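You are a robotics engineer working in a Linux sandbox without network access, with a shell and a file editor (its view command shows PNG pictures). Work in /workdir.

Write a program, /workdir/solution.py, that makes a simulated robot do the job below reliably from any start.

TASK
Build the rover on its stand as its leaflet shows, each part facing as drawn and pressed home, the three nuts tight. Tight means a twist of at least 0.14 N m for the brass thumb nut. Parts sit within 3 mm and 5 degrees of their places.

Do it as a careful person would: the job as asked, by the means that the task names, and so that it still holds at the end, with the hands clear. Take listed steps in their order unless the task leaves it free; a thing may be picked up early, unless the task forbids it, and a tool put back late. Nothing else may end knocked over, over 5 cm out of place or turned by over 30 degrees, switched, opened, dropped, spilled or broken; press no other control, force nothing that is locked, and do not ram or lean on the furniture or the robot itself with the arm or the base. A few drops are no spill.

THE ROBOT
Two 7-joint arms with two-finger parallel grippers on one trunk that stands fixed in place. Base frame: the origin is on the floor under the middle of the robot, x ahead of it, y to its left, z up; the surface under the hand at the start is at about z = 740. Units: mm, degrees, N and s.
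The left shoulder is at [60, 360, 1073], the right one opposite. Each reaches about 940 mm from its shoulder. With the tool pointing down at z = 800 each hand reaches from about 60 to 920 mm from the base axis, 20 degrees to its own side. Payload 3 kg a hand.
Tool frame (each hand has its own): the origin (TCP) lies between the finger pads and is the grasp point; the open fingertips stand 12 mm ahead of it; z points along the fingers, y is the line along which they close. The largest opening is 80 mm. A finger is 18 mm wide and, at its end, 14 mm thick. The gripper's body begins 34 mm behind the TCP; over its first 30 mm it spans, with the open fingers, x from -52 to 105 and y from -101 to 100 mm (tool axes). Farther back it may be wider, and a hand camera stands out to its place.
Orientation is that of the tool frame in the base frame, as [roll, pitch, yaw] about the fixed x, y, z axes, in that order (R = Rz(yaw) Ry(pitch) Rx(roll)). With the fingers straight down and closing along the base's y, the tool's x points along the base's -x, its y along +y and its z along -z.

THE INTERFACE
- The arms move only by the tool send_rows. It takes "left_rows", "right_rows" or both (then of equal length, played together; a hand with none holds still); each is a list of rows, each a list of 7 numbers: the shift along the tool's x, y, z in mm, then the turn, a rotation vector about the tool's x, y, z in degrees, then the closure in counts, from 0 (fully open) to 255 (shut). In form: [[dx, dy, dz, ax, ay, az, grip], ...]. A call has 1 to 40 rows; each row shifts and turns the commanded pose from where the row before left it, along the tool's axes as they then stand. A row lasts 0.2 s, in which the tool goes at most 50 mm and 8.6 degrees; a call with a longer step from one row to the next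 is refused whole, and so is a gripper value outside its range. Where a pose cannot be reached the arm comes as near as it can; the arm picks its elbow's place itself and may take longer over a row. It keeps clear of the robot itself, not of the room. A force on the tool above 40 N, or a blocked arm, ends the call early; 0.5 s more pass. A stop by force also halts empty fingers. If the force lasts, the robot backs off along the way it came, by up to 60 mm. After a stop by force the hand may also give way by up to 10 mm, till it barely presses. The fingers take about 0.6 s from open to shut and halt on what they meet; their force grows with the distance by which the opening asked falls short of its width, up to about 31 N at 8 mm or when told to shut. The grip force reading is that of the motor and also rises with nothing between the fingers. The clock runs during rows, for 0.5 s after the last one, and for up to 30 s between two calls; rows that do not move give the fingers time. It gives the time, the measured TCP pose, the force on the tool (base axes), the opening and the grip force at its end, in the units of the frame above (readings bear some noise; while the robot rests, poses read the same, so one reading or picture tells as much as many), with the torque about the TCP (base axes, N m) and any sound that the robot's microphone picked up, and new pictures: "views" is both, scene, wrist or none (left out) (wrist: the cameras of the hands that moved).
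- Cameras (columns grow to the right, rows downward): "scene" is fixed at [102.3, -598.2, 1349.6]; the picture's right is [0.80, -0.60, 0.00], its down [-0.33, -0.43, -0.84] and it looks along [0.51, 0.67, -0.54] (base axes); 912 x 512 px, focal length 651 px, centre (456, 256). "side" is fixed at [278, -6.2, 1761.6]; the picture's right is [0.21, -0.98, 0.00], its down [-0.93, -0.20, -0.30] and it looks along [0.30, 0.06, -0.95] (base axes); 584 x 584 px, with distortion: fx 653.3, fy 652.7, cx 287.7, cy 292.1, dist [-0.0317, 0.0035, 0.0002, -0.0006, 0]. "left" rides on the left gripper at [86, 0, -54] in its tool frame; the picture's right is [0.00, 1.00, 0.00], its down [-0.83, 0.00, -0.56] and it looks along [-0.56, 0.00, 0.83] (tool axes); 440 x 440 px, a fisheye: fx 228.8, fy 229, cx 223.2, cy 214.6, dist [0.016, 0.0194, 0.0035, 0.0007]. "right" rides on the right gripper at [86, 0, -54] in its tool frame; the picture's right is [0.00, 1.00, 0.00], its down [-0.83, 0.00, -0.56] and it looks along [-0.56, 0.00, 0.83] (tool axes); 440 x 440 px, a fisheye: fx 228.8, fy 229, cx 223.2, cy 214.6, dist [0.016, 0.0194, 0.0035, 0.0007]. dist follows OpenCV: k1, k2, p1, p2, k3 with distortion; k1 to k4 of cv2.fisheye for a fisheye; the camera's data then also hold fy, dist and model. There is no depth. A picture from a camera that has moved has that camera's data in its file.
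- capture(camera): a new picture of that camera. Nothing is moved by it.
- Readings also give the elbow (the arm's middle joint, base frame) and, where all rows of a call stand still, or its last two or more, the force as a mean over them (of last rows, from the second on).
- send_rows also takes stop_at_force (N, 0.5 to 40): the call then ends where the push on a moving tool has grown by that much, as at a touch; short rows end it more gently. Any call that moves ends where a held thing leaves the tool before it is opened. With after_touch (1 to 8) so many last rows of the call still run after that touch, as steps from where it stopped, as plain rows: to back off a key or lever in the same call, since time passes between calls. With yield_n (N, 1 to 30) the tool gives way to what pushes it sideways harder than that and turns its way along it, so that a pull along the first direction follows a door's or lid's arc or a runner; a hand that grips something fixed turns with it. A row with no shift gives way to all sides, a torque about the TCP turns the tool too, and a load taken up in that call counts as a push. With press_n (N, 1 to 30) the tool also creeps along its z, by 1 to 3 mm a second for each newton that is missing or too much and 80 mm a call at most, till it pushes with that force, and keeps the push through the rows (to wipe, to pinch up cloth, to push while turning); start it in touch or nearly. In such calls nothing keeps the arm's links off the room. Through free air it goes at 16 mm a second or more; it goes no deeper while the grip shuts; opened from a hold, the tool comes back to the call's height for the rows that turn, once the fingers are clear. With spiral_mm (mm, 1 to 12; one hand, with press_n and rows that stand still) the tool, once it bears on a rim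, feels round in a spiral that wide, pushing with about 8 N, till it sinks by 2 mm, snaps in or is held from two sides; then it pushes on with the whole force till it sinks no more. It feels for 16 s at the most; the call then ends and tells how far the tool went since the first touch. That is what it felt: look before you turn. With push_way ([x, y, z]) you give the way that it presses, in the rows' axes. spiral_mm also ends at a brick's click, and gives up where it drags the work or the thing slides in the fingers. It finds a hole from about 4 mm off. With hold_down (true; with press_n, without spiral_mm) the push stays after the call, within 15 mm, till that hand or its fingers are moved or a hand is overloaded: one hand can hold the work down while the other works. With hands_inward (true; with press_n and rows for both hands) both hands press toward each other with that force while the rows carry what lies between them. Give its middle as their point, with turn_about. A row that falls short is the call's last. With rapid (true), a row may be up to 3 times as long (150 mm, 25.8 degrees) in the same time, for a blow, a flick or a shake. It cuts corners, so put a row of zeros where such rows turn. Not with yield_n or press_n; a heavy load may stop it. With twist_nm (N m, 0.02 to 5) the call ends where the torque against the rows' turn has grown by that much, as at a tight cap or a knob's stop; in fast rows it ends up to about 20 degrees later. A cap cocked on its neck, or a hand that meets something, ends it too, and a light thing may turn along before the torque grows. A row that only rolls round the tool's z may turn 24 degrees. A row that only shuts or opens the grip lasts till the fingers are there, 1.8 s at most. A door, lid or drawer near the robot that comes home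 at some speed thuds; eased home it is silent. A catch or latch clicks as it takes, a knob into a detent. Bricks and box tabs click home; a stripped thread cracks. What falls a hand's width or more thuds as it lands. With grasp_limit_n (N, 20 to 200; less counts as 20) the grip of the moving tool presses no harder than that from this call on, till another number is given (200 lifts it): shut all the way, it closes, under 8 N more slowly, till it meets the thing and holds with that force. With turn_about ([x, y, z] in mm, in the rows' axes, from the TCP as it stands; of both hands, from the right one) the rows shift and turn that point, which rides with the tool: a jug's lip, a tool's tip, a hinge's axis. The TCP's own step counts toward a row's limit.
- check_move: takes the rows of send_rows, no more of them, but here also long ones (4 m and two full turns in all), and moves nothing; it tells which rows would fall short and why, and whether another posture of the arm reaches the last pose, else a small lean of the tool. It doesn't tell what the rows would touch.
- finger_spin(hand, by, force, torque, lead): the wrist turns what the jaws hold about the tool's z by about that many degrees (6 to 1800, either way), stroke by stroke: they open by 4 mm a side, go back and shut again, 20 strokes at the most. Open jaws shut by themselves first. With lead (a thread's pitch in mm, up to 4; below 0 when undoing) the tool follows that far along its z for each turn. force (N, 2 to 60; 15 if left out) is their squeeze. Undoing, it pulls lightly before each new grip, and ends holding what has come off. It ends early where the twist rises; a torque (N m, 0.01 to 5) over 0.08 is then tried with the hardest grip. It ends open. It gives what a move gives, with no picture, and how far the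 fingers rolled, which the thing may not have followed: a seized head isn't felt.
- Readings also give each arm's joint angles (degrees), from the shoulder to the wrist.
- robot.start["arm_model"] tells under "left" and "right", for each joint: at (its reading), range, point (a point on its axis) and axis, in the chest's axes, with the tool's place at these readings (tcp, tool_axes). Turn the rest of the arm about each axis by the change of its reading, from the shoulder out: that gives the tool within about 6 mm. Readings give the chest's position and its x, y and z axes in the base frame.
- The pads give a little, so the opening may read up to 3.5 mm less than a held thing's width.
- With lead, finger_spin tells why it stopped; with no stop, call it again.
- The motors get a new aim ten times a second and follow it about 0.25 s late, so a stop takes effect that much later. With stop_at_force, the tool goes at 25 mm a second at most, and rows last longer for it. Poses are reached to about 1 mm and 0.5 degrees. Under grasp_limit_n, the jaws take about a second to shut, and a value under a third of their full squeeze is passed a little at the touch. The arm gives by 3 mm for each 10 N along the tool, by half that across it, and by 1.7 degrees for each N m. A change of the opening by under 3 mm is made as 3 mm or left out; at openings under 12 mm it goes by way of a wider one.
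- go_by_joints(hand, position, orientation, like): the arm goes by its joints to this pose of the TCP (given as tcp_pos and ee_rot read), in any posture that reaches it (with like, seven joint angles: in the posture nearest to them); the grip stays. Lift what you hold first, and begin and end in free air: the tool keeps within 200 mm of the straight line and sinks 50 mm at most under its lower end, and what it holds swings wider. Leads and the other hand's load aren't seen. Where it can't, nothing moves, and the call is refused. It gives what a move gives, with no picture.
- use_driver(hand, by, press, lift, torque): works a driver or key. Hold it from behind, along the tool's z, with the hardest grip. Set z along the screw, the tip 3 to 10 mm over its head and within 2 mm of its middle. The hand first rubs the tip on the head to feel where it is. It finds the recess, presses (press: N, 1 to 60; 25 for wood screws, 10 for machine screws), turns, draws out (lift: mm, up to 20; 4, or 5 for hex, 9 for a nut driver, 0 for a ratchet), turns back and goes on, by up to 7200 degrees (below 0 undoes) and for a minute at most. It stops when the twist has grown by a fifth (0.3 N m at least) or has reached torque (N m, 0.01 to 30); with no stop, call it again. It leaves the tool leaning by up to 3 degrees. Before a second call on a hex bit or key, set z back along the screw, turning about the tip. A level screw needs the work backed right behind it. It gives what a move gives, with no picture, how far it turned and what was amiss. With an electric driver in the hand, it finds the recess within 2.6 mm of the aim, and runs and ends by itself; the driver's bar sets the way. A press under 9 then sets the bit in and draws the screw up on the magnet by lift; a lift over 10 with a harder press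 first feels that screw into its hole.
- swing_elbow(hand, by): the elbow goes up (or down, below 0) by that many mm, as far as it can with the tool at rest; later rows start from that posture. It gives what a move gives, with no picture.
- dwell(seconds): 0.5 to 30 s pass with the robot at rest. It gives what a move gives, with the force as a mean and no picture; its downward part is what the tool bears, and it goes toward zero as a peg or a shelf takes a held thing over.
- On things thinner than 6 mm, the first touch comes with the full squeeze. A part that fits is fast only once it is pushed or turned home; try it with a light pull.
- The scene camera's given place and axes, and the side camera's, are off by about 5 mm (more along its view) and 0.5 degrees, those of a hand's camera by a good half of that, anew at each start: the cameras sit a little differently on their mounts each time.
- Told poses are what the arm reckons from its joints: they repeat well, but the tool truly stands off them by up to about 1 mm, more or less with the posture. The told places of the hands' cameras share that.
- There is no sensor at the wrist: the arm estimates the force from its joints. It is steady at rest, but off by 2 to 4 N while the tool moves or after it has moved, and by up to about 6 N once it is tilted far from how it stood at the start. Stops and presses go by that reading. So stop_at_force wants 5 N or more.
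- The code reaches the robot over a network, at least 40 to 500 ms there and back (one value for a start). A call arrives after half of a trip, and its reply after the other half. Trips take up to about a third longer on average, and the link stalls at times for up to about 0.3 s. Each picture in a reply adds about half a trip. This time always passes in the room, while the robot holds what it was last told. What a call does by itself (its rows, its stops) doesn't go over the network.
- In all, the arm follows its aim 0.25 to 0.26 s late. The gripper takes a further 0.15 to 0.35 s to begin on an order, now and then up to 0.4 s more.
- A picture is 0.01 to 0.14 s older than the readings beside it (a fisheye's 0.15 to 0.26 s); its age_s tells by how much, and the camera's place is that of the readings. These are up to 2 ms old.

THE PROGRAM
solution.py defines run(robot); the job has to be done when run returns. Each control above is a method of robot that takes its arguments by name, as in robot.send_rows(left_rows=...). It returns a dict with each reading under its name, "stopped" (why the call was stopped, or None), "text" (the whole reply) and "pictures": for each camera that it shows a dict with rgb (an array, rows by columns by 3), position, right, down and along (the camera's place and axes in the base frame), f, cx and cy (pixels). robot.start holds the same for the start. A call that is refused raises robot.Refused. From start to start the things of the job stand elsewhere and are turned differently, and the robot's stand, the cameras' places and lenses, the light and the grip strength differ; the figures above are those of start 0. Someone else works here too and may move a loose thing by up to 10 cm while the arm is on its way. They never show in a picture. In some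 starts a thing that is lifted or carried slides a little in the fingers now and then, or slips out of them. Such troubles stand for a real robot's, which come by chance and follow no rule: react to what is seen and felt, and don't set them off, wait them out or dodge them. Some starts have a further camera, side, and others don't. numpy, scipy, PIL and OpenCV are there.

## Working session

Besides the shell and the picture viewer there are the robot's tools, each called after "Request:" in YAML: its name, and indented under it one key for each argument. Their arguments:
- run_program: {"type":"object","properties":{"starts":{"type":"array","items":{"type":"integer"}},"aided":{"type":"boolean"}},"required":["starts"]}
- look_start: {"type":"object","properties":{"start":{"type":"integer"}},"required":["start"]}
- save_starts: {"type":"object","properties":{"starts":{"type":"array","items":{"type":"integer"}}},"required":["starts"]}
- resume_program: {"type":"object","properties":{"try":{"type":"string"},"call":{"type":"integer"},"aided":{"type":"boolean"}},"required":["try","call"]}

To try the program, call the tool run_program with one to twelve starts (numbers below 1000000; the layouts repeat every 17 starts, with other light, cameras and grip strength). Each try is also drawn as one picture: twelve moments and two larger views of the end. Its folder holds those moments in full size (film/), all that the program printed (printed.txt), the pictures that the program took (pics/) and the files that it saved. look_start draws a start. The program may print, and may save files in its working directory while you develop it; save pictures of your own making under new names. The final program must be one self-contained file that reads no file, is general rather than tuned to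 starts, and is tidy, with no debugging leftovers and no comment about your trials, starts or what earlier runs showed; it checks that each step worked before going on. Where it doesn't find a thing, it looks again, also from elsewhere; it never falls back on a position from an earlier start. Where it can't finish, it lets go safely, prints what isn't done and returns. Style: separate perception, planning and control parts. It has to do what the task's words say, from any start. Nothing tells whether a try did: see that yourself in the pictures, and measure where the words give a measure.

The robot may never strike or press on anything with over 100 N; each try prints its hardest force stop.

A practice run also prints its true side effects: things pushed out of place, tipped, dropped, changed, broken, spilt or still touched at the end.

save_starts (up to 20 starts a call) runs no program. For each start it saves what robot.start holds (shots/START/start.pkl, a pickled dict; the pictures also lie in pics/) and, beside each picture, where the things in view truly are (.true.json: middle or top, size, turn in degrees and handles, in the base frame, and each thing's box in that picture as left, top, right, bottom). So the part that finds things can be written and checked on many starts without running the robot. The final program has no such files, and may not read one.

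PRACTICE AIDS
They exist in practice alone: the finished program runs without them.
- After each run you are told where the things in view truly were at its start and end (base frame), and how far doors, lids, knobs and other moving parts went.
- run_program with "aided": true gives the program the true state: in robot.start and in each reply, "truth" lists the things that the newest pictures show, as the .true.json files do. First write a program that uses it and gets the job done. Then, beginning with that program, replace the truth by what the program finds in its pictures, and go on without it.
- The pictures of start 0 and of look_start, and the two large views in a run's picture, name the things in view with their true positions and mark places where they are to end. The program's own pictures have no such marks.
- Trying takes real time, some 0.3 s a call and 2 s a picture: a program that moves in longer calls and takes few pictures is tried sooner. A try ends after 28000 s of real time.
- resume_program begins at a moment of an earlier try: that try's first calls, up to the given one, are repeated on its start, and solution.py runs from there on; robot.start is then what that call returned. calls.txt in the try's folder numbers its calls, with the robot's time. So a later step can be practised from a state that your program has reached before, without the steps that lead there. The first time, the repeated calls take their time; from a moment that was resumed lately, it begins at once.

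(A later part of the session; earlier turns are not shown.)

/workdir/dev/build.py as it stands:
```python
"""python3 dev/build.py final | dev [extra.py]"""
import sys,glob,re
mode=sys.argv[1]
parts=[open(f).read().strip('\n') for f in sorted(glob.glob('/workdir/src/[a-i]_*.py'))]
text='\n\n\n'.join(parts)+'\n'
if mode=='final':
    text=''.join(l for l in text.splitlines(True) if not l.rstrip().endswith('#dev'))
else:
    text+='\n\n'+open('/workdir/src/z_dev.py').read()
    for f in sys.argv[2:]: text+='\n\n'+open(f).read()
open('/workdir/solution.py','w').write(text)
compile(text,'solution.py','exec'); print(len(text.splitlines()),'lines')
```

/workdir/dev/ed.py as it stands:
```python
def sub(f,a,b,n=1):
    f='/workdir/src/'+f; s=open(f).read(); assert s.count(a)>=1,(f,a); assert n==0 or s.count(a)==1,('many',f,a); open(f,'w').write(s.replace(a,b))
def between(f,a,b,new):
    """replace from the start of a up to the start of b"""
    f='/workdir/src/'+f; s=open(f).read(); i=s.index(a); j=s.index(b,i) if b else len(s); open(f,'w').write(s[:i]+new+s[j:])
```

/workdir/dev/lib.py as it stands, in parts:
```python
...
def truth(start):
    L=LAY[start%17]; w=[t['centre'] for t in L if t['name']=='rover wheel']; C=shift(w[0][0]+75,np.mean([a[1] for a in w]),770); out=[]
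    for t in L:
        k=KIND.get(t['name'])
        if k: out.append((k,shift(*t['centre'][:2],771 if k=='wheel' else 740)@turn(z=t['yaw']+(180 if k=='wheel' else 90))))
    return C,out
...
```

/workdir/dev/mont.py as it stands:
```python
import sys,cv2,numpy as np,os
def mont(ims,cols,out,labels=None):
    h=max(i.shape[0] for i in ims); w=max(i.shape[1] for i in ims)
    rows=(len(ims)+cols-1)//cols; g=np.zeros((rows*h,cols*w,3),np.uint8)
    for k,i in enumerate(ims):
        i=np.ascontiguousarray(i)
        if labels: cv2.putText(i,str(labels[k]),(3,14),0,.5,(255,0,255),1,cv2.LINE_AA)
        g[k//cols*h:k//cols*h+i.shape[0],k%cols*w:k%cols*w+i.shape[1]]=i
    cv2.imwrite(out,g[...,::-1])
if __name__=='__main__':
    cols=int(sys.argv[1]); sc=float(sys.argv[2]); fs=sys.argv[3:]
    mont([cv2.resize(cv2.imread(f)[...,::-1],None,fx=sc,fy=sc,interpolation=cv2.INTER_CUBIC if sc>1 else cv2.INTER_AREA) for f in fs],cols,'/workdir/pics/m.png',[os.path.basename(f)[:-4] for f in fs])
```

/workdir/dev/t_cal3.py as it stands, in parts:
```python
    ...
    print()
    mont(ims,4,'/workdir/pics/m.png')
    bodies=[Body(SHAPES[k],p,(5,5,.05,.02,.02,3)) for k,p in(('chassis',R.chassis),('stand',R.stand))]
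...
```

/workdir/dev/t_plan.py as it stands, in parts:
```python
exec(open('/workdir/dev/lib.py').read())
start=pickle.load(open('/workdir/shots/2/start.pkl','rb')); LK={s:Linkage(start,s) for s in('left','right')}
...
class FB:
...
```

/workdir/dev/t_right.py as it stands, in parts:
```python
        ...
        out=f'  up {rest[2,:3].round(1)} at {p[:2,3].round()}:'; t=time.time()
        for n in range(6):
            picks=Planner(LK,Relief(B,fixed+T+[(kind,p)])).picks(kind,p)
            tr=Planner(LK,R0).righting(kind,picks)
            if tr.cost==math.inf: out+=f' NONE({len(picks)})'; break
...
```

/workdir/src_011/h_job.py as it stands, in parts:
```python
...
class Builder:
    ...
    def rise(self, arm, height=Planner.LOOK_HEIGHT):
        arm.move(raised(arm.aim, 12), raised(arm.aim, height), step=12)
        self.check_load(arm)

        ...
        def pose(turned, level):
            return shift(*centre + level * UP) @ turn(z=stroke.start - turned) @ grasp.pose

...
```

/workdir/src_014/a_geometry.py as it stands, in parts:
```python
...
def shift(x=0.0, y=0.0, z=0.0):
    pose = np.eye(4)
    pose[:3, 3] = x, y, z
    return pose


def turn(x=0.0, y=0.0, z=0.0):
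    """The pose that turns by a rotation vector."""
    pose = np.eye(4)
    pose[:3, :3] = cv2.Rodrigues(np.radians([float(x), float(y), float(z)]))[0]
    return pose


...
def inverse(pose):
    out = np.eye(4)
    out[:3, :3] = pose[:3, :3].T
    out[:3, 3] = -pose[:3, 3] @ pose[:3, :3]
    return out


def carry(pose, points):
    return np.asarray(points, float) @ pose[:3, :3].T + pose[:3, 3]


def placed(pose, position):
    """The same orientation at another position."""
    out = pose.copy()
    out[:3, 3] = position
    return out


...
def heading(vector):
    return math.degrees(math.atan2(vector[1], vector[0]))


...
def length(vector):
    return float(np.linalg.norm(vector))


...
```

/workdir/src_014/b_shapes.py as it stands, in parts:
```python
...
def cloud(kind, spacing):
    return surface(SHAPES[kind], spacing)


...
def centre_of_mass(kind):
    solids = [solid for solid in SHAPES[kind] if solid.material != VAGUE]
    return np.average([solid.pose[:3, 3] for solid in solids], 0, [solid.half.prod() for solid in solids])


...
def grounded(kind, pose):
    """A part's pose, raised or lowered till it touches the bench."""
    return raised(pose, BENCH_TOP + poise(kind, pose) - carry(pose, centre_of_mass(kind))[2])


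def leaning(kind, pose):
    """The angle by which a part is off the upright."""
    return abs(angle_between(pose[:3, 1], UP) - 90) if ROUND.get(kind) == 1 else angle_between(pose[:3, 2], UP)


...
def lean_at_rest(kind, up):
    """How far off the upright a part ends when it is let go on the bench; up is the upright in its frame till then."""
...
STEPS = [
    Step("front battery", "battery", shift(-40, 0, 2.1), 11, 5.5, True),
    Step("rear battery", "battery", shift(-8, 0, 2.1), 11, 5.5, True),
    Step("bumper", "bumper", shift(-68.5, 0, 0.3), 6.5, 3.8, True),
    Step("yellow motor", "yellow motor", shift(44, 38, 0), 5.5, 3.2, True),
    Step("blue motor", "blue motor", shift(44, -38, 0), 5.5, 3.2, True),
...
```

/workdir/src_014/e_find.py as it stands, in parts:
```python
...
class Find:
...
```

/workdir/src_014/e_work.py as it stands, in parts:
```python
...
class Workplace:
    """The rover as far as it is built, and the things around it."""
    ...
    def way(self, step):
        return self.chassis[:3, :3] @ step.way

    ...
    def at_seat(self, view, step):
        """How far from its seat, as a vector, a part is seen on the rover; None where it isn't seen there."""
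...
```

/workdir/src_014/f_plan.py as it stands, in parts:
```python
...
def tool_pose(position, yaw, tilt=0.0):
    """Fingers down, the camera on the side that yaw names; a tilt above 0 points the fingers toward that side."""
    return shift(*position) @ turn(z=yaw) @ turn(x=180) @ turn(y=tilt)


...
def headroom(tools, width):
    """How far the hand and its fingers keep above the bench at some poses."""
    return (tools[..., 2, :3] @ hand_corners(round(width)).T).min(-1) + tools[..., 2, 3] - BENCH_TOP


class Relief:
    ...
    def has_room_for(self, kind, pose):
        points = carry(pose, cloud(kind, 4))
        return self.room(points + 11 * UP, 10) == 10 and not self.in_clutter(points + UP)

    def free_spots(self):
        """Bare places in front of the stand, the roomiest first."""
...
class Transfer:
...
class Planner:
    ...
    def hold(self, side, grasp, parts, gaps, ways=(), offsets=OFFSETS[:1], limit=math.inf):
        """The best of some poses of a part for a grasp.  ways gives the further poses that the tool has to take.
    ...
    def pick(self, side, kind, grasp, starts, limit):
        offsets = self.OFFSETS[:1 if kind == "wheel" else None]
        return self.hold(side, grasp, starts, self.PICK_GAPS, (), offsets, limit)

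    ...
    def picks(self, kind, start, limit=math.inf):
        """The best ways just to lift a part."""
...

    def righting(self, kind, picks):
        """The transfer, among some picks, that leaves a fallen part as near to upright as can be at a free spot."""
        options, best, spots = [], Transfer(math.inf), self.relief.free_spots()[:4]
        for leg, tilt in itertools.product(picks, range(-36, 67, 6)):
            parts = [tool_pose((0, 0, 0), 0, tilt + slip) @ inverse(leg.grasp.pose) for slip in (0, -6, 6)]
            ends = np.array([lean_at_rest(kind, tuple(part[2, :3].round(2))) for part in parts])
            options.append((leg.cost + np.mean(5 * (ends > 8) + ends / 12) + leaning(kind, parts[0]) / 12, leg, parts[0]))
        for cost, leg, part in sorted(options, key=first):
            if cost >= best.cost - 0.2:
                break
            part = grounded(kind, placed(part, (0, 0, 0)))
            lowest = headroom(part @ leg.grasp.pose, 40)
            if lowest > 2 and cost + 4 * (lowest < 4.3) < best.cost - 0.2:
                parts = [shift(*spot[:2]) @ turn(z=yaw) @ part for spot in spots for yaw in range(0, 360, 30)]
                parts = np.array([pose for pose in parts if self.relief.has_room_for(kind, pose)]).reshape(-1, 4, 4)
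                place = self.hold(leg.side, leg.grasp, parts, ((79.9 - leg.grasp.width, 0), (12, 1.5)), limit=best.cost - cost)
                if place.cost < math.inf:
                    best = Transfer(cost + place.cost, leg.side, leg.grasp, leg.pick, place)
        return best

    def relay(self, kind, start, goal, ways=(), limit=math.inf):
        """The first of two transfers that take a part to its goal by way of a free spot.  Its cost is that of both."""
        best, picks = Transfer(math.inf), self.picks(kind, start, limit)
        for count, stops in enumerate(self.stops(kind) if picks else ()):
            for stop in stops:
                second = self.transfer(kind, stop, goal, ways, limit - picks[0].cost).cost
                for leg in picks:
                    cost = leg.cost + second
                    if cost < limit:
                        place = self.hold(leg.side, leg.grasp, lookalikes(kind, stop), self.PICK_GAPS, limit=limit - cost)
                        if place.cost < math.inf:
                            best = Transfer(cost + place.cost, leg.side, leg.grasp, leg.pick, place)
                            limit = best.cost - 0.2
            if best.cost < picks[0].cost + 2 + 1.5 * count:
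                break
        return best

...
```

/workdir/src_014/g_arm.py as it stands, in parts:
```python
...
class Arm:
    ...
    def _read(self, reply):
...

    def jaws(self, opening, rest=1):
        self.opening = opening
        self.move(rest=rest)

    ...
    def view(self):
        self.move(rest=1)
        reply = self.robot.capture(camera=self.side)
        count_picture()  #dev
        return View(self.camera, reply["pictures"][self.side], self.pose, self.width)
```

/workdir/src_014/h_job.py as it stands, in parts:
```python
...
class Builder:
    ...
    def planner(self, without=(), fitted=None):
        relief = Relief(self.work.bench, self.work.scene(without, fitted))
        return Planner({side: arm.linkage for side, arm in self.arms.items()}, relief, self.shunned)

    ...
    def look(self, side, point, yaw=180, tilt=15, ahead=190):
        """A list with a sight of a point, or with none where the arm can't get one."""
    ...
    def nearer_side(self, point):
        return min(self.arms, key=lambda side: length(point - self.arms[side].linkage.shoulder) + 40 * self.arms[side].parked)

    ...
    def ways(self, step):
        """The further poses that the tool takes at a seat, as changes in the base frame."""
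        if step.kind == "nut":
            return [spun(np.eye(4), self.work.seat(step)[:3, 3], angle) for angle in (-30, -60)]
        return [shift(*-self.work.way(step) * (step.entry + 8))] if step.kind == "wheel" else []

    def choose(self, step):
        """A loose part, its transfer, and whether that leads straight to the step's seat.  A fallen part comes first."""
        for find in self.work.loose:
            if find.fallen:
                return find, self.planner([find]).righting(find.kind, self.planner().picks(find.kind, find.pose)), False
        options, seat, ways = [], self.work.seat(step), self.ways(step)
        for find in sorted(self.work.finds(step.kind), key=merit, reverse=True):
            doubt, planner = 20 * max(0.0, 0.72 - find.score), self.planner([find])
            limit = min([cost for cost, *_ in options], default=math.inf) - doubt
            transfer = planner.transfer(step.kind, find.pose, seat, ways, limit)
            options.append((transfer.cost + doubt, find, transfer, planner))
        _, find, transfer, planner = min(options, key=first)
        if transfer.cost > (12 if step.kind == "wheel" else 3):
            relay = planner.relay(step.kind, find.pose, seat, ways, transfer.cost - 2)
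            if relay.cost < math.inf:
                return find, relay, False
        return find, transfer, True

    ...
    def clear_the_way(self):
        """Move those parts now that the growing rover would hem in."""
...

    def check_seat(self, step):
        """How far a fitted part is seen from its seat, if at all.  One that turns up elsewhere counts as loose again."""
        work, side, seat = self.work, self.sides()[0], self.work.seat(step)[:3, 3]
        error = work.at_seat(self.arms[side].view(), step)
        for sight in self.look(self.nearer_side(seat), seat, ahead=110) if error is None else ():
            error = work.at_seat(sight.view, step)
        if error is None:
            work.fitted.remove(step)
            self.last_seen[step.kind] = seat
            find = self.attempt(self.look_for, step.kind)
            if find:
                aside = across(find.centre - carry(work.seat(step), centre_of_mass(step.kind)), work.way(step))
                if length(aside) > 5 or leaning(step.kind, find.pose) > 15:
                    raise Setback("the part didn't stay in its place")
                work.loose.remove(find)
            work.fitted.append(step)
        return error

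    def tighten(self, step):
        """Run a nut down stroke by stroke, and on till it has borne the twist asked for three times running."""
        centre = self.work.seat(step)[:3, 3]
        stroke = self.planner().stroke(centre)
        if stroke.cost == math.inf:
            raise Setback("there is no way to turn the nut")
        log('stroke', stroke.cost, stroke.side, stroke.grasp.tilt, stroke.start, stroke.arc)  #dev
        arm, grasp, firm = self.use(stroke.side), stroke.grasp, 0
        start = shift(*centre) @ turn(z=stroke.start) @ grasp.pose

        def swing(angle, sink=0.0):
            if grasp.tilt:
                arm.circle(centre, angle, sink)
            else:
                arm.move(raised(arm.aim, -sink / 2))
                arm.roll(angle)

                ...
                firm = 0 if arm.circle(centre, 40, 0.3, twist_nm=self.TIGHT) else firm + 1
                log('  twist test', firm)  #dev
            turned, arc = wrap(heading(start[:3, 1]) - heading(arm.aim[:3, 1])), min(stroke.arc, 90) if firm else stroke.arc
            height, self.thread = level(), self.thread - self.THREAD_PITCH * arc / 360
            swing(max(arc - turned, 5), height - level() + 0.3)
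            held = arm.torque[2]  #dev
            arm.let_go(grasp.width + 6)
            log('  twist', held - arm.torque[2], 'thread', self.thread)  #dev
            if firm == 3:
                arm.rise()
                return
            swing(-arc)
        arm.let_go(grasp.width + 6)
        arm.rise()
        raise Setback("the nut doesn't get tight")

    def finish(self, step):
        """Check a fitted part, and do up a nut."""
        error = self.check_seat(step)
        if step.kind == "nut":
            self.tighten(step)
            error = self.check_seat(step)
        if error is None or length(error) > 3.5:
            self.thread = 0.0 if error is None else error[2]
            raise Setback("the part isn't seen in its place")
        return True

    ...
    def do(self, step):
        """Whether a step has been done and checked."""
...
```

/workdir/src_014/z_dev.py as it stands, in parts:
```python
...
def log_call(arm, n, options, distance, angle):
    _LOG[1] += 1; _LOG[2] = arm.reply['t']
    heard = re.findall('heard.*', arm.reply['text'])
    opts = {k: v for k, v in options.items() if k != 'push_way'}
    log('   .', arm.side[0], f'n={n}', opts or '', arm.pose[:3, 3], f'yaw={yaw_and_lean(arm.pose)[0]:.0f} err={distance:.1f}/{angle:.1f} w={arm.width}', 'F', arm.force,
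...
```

```bash
cd /workdir && cat dev/ed.py && python3 - <<'E'
exec(open('dev/ed.py').read())
sub('src/h_job.py','''        error = work.at_seat(self.arms[side].view(), step)
        for sight in self.look(self.nearer_side(seat), seat, ahead=110) if error is None else ():
            error = work.at_seat(sight.view, step)
        if error is None:
''','''        error = work.at_seat(self.arms[side].view(), step)
        for yaw in 180, 120, 240:
            if error is None or length(error) > (9 if step.kind == "nut" and self.thread > 0 else 3):
                errors = [error] + [work.at_seat(sight.view, step) for sight in self.look(self.nearer_side(seat), seat, yaw, ahead=110)]
                error = min((other for other in errors if other is not None), key=length, default=None)
        if error is None:
''')
sub('src/h_job.py','''            if firm == 3:
                arm.rise()
                return
            swing(-arc)
''','''            swing(-arc)
            if firm >= 3 and (grasp.tilt or arm.spin_tight(self.TIGHT + 0.02)):
                arm.rise()
                return
''')
E
grep -n "seat .* nut" runs/014_start1*/log.txt | awk '{$1="";$2="";print}' | sed 's/rover.*//' | awk '{print $4,$5,$6,$7,$8}' | tr '\n' ';' | cut -c1-1800
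```

```text
def sub(f,a,b,n=1):
    f='/workdir/src/'+f; s=open(f).read(); assert s.count(a)>=1,(f,a); assert n==0 or s.count(a)==1,('many',f,a); open(f,'w').write(s.replace(a,b))
def between(f,a,b,new):
    """replace from the start of a up to the start of b"""
    f='/workdir/src/'+f; s=open(f).read(); i=s.index(a); j=s.index(b,i) if b else len(s); open(f,'w').write(s[:i]+new+s[j:])
0.98 [0.5 0.1 5.6] ;1.03 [ 0.7 -0.6 0.1];0.97 [-0.2 -0.1 6.5] ;1.01 [ 0.1 -1. 1.7];1.09 [-0.4 -0.9 6.7] ;1.01 [-0. -1.3 1.2] ;0.95 [0.2 1. 6.2] ;0.93 [-0.1 0.9 0.6] ;1.03 [-0.4 0.1 6.2] ;1.03 [-0.4 0.3 0.4] ;1.02 [-0.5 -0.4 6.7] ;0.97 [-0.1 -0.3 0.3] ;0.94 [0.2 0. 6.6] ;0.97 [-0.1 -0.5 0.6] ;0.96 [-0.4 0.3 6.5] ;0.97 [-0.8 0.8 1.3] ;0.98 [-0.5 -0.3 6.7] ;1.03 [-0.6 -1.3 1.2] ;1.00 [-0.3 0.3 6.6] ;0.98 [ 0.8 0.3 -0.4];1.03 [0.3 0.8 6.7] ;1.06 [-0.3 0.8 -0.1] ;1.08 [0.1 0.1 5.7] ;1.01 [ 0.2 0.1 -0.4];0.91 [-0. 0.4 5.8] ;0.89 [-0.2 0. 0.8] ;0.93 [-0. -0.2 6.3] ;0.95 [ 0.4 -0.6 1.;0.97 [-0.5 -0.6 6.7] ;0.96 [ 0. -1.1 1.3];1.03 [ 0.5 -0. 6.2];0.96 [-0.2 0.5 1.7] ;1.04 [-0.9 -0.4 7.2] ;1.08 [-0.8 0.4 0.4] ;1.11 [-0.6 -1. 6.8] ;1.02 [-0.2 -0.8 -0. ];0.99 [-0.6 -0.7 7.3] ;1.09 [ 0.6 0.9 -1.4];1.01 [-0.9 0.1 8.2] ;1.05 [-0.6 0.6 0. ];1.08 [-0.1 0.2 5.7] ;1.01 [-0.2 -0.3 0.1] ;0.96 [ 0.8 -0. 5.4];1.01 [ 0.6 0.6 -1.2];0.95 [-0.3 0.4 6.1] ;1.02 [-0.5 0.9 1.4] ;0.96 [-0.1 0.2 6.5] ;1.04 [ 0.1 -0.6 -0.3];1.03 [ 0.4 -0.1 6.1];0.98 [ 0.1 -0. 0.2];0.99 [-0.1 0.5 6.5] ;1.06 [-0.6 0.3 0.9] ;1.01 [-1. -1.1 7.5] ;1.02 [-0.2 -0.4 -0.2] ;0.99 [-0.2 -0.3 6.7] ;0.96 [-0.3 0.5 1.2] ;0.99 [-0.3 0.4 6.5] ;0.98 [-0.9 1. 1.4] ;1.04 [-0.2 -0.6 6.6] ;1.00 [-0.5 0.1 0.7] ;Traceback (most recent call last):
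  File "<stdin>", line 2, in <module>
  File "<string>", line 2, in sub
FileNotFoundError: [Errno 2] No such file or directory: '/workdir/src/src/h_job.py'
```

```bash
cd /workdir && python3 - <<'E'
exec(open('dev/ed.py').read())
sub('h_job.py','''    def check_seat(self, step):
        """How far a fitted part is seen from its seat, if at all.  One that turns up elsewhere counts as loose again."""
''','''    def check_seat(self, step, within):
        """How far a fitted part is seen from its seat, if at all.  One that turns up elsewhere counts as loose again."""
''')
sub('h_job.py','''        for sight in self.look(self.nearer_side(seat), seat, ahead=110) if error is None else ():
            error = work.at_seat(sight.view, step)
''','''        for yaw in 180, 120, 240:
            if error is None or length(error) > within:
                errors = [work.at_seat(sight.view, step) for sight in self.look(self.nearer_side(seat), seat, yaw, ahead=110)]
                error = min((other for other in [error] + errors if other is not None), key=length, default=None)
''')
sub('h_job.py','''            if firm == 3:
                arm.rise()
                return
            swing(-arc)
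''','''            swing(-arc)
            if firm >= 3 and (grasp.tilt or arm.spin_tight(self.TIGHT + 0.01, self.THREAD_PITCH)):
                arm.rise()
                return
''')
sub('h_job.py','''        error = self.check_seat(step)
        if step.kind == "nut":
            self.tighten(step)
            error = self.check_seat(step)
        if error is None or length(error) > 3.5:
''','''        if step.kind == "nut":
            self.check_seat(step, step.entry + 2)
            self.tighten(step)
        error = self.check_seat(step, 3)
        if error is None or length(error) > 3:
''')
sub('h_job.py','''"""Run a nut down stroke by stroke, and on till it has borne the twist asked for three times running."""''',
'''"""Run a nut down stroke by stroke, and on till it has borne the twist asked for several times running."""''')
sub('g_arm.py','''    def jaws(self, opening, rest=1):''','''    def spin_tight(self, torque, pitch):
        """Whether the nut between the open fingers comes to bear a twist about the tool's z."""
        reply = self._read(self.robot.finger_spin(hand=self.side, by=120, force=30, torque=torque, lead=pitch))
        log_call(self, 0, {'spin': 1}, 0, 0)  #dev
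        self.aim = self.pose.copy()
        return "torque" in str(reply["stopped"])

    def jaws(self, opening, rest=1):''')
between('f_plan.py','    def righting(self, kind, picks):','    def relay(','''    def righting(self, kind, picks, facing):
        """The transfer, among some picks, that leaves a fallen part as near to upright as can be at a free spot.

        Where it is likely to fall over again, it is turned by about facing, so that the hand gets at it another way."""
        options, best, spots = [], Transfer(math.inf), self.relief.free_spots()[:4]
        for leg, tilt in itertools.product(picks, range(-36, 67, 3)):
            parts = [tool_pose((0, 0, 0), 0, tilt + slip) @ inverse(leg.grasp.pose) for slip in (0, -6, 6, -12, 12)]
            ends = np.array([lean_at_rest(kind, tuple(part[2, :3].round(2))) for part in parts])
            cost = leg.cost + np.mean(9 * (ends > 8) + ends / 12) + leaning(kind, parts[0]) / 8
            options.append((cost, leg, parts[0], range(facing - 45, facing + 46, 30) if ends[0] > 8 else range(0, 360, 30)))
        for cost, leg, part, yaws in sorted(options, key=first):
            if cost >= best.cost - 0.2:
                break
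            part = grounded(kind, placed(part, (0, 0, 0)))
            lowest = headroom(part @ leg.grasp.pose, 40)
            if lowest > 2 and cost + 4 * (lowest < 4.3) < best.cost - 0.2:
                parts = [shift(*spot[:2]) @ turn(z=yaw) @ part for spot in spots for yaw in yaws]
                parts = np.array([pose for pose in parts if self.relief.has_room_for(kind, pose)]).reshape(-1, 4, 4)
                place = self.hold(leg.side, leg.grasp, parts, ((79.9 - leg.grasp.width, 0), (12, 1.5)), limit=best.cost - cost)
                if place.cost < math.inf:
                    best = Transfer(cost + place.cost, leg.side, leg.grasp, leg.pick, place)
        return best

''')
sub('h_job.py','''                return find, self.planner([find]).righting(find.kind, self.planner().picks(find.kind, find.pose)), False''',
'''                picks = self.planner().picks(find.kind, find.pose)
                return find, self.planner([find]).righting(find.kind, picks, self.chance.integers(360)), False''')
E
sed -i 's/righting(kind,picks)/righting(kind,picks,rng.integers(360))/; s/for n in range(6)/for n in range(10)/' dev/t_right.py
for s in 1 2; do (timeout 550 python3 dev/t_right.py $s sensor sleeve nut 2>&1 | tail -n +2 > /tmp/r$s.txt &) ; done; sleep 200; cat /tmp/r1.txt /tmp/r2.txt
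```

```text
sensor 2524 0.5s
  up [-1.  0.  0.] at [769.  56.]: [10 w42 24/54 12>0] 1.3s
  up [1. 0. 0.] at [525. 209.]: [10 w43 24/57 9>0] 3.0s
  up [ 0.2  0.  -1. ] at [ 770. -266.]: [35 w11 26/54 102>90] [5 w14 24/51 15>0] 4.0s
  up [0.  0.6 0.8] at [ 688. -150.]: [3 w14 17/18 0>0] 3.4s
  up [ 0.  -0.6  0.8] at [ 690. -178.]: [1 w14 1/36 0>0] 2.4s
  up [0.1 1.  0. ] at [ 785. -280.]: [7 w14 13/54 24>0] 2.9s
  up [ 0.1 -1.   0. ] at [629. 244.]: [4 w14 24/48 18>0] 4.1s
sleeve 658 0.1s
  up [1.  0.1 0. ] at [739.  60.]: [14 w14 13/60 18>0] 2.0s
nut 598 0.1s
  up [-0.  0. -1.] at [ 746. -195.]: [37 w22 48/24 108>90] [7 w22 12/54 24>0] 2.5s
  up [1. 0. 0.] at [510.  65.]: [6 w22 18/51 21>0] 3.4s
  up [0.8 0.1 0.6] at [707. -61.]: [6 w22 11/48 0>0] 2.0s
sensor 2524 0.5s
  up [-1.  0.  0.] at [634. 149.]: [27 w42 6/48 48>89] [19 w42 17/60 12>0] 1.2s
  up [1. 0. 0.] at [ 561. -328.]: [9 w43 54/27 9>0] 2.0s
  up [ 0.2  0.  -1. ] at [633. 190.]: [33 w43 38/24 108>90] [24 w43 6/51 45>89] [28 w43 19/48 60>90] [10 w43 24/57 9>0] 3.0s
  up [0.  0.6 0.8] at [572.  93.]: [3 w14 7/42 0>0] 5.0s
  up [ 0.  -0.6  0.8] at [722. 111.]: [1 w14 17/18 0>0] 3.7s
  up [0.1 1.  0. ] at [821. 229.]: [10 w14 7/54 42>0] 2.6s
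  up [ 0.1 -1.   0. ] at [ 609. -113.]: [6 w14 24/45 21>0] 4.6s
sleeve 658 0.1s
  up [1.  0.1 0. ] at [562.  50.]: [9 w14 19/60 12>0] 1.8s
nut 598 0.1s
  up [-0.  0. -1.] at [732. 111.]: [34 w22 48/24 108>90] [16 w22 0/54 36>0] 2.4s
  up [1. 0. 0.] at [ 526. -225.]: [6 w22 18/51 21>0] 2.7s
  up [0.8 0.1 0.6] at [ 564. -115.]: [8 w22 22/51 21>0] 2.4s
```

```bash
cd /workdir && cat > dev/t_dist.py <<'E'
exec(open('/workdir/dev/lib.py').read())
from scipy.spatial import cKDTree
D={}; gaps=[]; cd=[]; sg=[]
for st in range(17):
    C,T=truth(st)
    for k,p in T: D.setdefault(k,[]).append(np.r_[p[:2,3]-C[:2,3],heading(p[:3,0]),p[:2,3]])
    P=[(k,carry(p,cloud(k,3))[:,:2],carry(p,centre_of_mass(k))[:2]) for k,p in T]
    S=cKDTree(carry(C,cloud('stand',3))[:,:2])
    for (k,a,ca),(k2,b,cb) in itertools.combinations(P,2):
        if length(ca-cb)<130: gaps.append((cKDTree(a).query(b)[0].min(),length(ca-cb),k,k2))
    for k,a,ca in P: sg.append((S.query(a)[0].min(),k))
for k,v in D.items():
    v=np.array(v); print(k,'x',v[:,0].min().round(),v[:,0].max().round(),'y',v[:,1].min().round(),v[:,1].max().round(),'share +y',(v[:,1]>0).mean().round(2),'yaw',np.percentile(v[:,2],[0,100]).round(), 'abs x',v[:,3].max().round(),'abs y',v[:,4].min().round(),v[:,4].max().round())
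print([(round(g),round(c),a,b) for g,c,a,b in sorted(gaps)[:25]]); print([(round(g),k) for g,k in sorted(sg)[:20]])
import cv2
im=np.full((800,800,3),255,np.uint8)
for i,(k,v) in enumerate(D.items()):
    for x,y,*_ in v: cv2.putText(im,k[0].upper() if k not in('sensor','driver','battery') else k[0],(int(400-y),int(400-x)),0,.45,(0,0,0),1)
cv2.rectangle(im,(344,300),(456,500),(255,0,0)); cv2.imwrite('pics/m.png',im[150:700])
E
python3 dev/t_dist.py; grep -n "def truth" -A14 dev/lib.py
```

```text
deck x 35.0 80.0 y 143.0 285.0 share +y 1.0 yaw [-179.   93.] abs x 844.0 abs y 73.0 315.0
sleeve x -233.0 119.0 y -268.0 315.0 share +y 0.31 yaw [-167.  176.] abs x 818.0 abs y -328.0 335.0
yellow motor x -199.0 79.0 y -28.0 326.0 share +y 0.94 yaw [-172.  159.] abs x 828.0 abs y -98.0 356.0
wheel x -75.0 -75.0 y -165.0 165.0 share +y 0.5 yaw [  0. 180.] abs x 706.0 abs y -285.0 195.0
battery x -214.0 -24.0 y 123.0 313.0 share +y 1.0 yaw [-40.  33.] abs x 682.0 abs y 27.0 320.0
blue motor x -223.0 91.0 y -304.0 104.0 share +y 0.18 yaw [-109.  179.] abs x 822.0 abs y -374.0 134.0
nut x -231.0 222.0 y -297.0 173.0 share +y 0.22 yaw [-173.  180.] abs x 903.0 abs y -367.0 140.0
driver x -204.0 129.0 y -288.0 163.0 share +y 0.29 yaw [-170.  179.] abs x 879.0 abs y -377.0 193.0
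radio x -188.0 175.0 y -290.0 -43.0 share +y 0.0 yaw [-155.  160.] abs x 906.0 abs y -360.0 -63.0
sensor x -163.0 191.0 y -280.0 147.0 share +y 0.24 yaw [-177.  131.] abs x 872.0 abs y -326.0 91.0
[(20, 45, 'sleeve', 'radio'), (20, 44, 'sleeve', 'sensor'), (21, 116, 'deck', 'yellow motor'), (21, 63, 'sleeve', 'yellow motor'), (23, 63, 'wheel', 'battery'), (24, 68, 'battery', 'driver'), (24, 53, 'wheel', 'radio'), (25, 80, 'blue motor', 'driver'), (25, 44, 'nut', 'sensor'), (25, 53, 'wheel', 'nut'), (25, 61, 'wheel', 'battery'), (26, 93, 'deck', 'sleeve'), (26, 62, 'wheel', 'battery'), (26, 62, 'sleeve', 'wheel'), (27, 63, 'sleeve', 'wheel'), (27, 49, 'nut', 'nut'), (27, 69, 'sleeve', 'yellow motor'), (27, 66, 'wheel', 'nut'), (27, 78, 'battery', 'battery'), (28, 56, 'radio', 'sensor'), (28, 60, 'wheel', 'sensor'), (28, 50, 'nut', 'nut'), (28, 72, 'wheel', 'driver'), (29, 81, 'blue motor', 'sensor'), (29, 60, 'nut', 'driver')]
[(1, 'sleeve'), (11, 'blue motor'), (14, 'sensor'), (17, 'blue motor'), (19, 'yellow motor'), (21, 'sleeve'), (22, 'sleeve'), (22, 'sensor'), (23, 'yellow motor'), (24, 'sleeve'), (25, 'sleeve'), (28, 'nut'), (28, 'driver'), (28, 'yellow motor'), (29, 'deck'), (29, 'nut'), (29, 'sleeve'), (30, 'sleeve'), (30, 'yellow motor'), (30, 'nut')]
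20:def truth(start):
21-    L=LAY[start%17]; w=[t['centre'] for t in L if t['name']=='rover wheel']; C=shift(w[0][0]+75,np.mean([a[1] for a in w]),770); out=[]
22-    for t in L:
23-        k=KIND.get(t['name'])
24-        if k: out.append((k,shift(*t['centre'][:2],771 if k=='wheel' else 740)@turn(z=t['yaw']+(180 if k=='wheel' else 90))))
25-    return C,out
26-def readpic(f):
27-    d=json.load(open(f[:-4]+'.json')); d['rgb']=cv2.imread(f)[...,::-1].copy(); return d
28-def load8(start):
29-    run=f'/workdir/runs/008_start{start}'; L=pickle.load(open(run+'/log.pkl','rb'))
30-    fs=[f for f in sorted(glob.glob(run+'/pics/*.png')) if '000_' not in f]; cams={}; V=[]
31-    for e,f in zip(L,fs):
32-        d=readpic(f)
33-        if e['side'] not in cams: cams[e['side']]=Camera(d)
34-        v=View(cams[e['side']],d,e['pose'],e['width']); v.side=e['side']; v.label=e['label']; V.append(v)
```

View /workdir/pics/m.png

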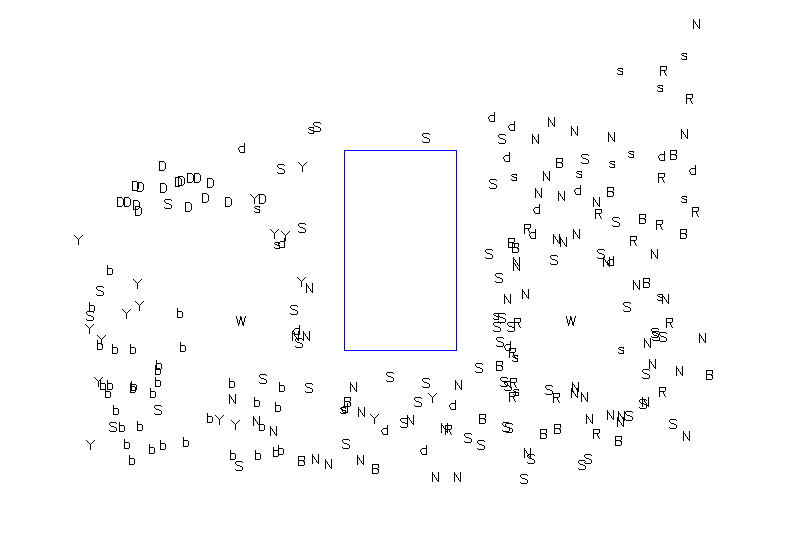

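```bash
cd /workdir && cat > dev/t_rand.py <<'E'
"""planning only, on made-up layouts: python3 dev/t_rand.py first last"""
exec(open('/workdir/dev/t_plan.py').read().split('for st in [int')[0])
for f in ('g_arm','h_job'): exec(''.join(l for l in open(f'/workdir/src/{f}.py') if not l.rstrip().endswith('#dev')))
from scipy.spatial import cKDTree
import types
POS={}
for st in range(17):
    C,T=truth(st)
    for k,p in T: POS.setdefault(k,[]).append(p[:2,3]-C[:2,3])
ALL=np.vstack([v for k,v in POS.items() if k not in('wheel',)])
def layout(seed):
    rng=np.random.default_rng(seed); C=shift(rng.choice([680,730,780]),rng.choice([30,-20,-70,-120]),770); B=FB(C)
    T=[('wheel',shift(C[0,3]-75,C[1,3]+s*165,771)@turn(z=90+90*s)) for s in(1,-1)]
    fixed=[('chassis',C),('stand',C)]+[('cradle',p) for k,p in T]
    pts=[carry(p,cloud(k,3))[:,:2] for k,p in T+fixed[2:]]; S=cKDTree(carry(C,cloud('stand',3))[:,:2])
    for k in ['deck','battery','battery','bumper','yellow motor','blue motor']+['sleeve']*3+['nut']*3+['sensor','driver','radio']:
        tree=cKDTree(np.vstack(pts))
        while True:
            src=np.array(POS[k]) if k in('deck','battery') or (k!='bumper' and rng.random()<.5) else ALL
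            xy=src[rng.integers(len(src))]+rng.normal(0,18,2)
            p=shift(*(C[:2,3]+xy),740)@turn(z=rng.uniform(-40,40) if k=='battery' else rng.uniform(0,360)); q=carry(p,cloud(k,3))[:,:2]; r=q-C[:2,3]
            if r[:,0].min()<-245 or r[:,1].min()<-318 or r[:,1].max()>345 or ((r[:,0]>138)&(r[:,1]>-215)).any() or p[0,3]>908: continue
            if tree.query(q)[0].min()>=20 and S.query(q)[0].min()>=11: break
        T.append((k,p)); pts.append(q)
    return C,T,B,fixed
class Fake(Builder):
    def __init__(s,seed):
        C,T,B,fixed=layout(seed); s.arms={k:types.SimpleNamespace(linkage=v,load=None) for k,v in LK.items()}
        w=s.work=Workplace.__new__(Workplace); w.chassis=w.stand=C; w.bench=B; w.fitted=[]; w.impostors=[]; w.loose=[Find(k,p,1.0) for k,p in T]; w.cradles=[p for k,p in T if k=='wheel']
        s.shunned,s.last_seen,s.trouble,s.chance,s.notes=[],{},'',np.random.default_rng(0),[]; s.robot=types.SimpleNamespace(Refused=KeyError); s.C=C
    def take(s,find,tr):
        s.work.loose.remove(find); s.held=find
        if tr.cost>7 or tr.pick.cost>4.5: s.notes.append(f'{find.kind}@{(find.pose[:2,3]-s.C[:2,3]).round()} {tr.cost:.0f}/{tr.pick.cost:.0f}{" rough" if tr.grasp.rough else ""}')
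    def insert(s,arm,step,place): s.work.fitted.append(step)
    def set_down(s,arm,hold): s.work.loose.append(Find(s.held.kind,hold.part,1.0)); s.notes.append('~')
    def lose(s,find,suspect=False): s.notes.append(f'STUCK {find.kind}@{(find.pose[:2,3]-s.C[:2,3]).round()}'); raise StopIteration
    def finish(s,step): return True
if __name__=='__main__':
  for seed in range(int(sys.argv[1]),int(sys.argv[2])):
    t=time.time(); b=Fake(seed); ok=False
    try:
        b.clear_the_way(); ok=all(b.do(step) for step in STEPS)
    except StopIteration: pass
    print(seed,b.C[:2,3],'ok' if ok else 'FAIL '+b.trouble,' '.join(b.notes),f'{time.time()-t:.0f}s',flush=True)
E
timeout 300 python3 dev/t_rand.py 0 2; python3 dev/build.py dev && python3 dev/names.py | head -3
```

```text
0 [780. -70.] ok ~ ~ 15s
1 [730. -70.] ok ~ ~ 13s
2309 lines
unused globals ['LIKENESS', 'START', 'material', 'run', 'time']
unused methods []
unknown attrs ['Refused', 'align_vectors', 'as_matrix', 'as_rotvec', 'at', 'capture', 'default_rng', 'findall', 'finger_spin', 'from_euler', 'from_matrix', 'getcwd', 'go_by_joints', 'integers', 'lru_cache', 'send_rows', 'suppress', 'uniform', 'vertices']
```

```bash
cd /workdir && rm -rf src_016 && cp -r src src_016 && (OMP_NUM_THREADS=1 OPENBLAS_NUM_THREADS=1 nohup nice -n 19 python3 dev/t_rand.py 2 200 > /tmp/rand1.txt 2>&1 &)
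```

```text
(no output)
```

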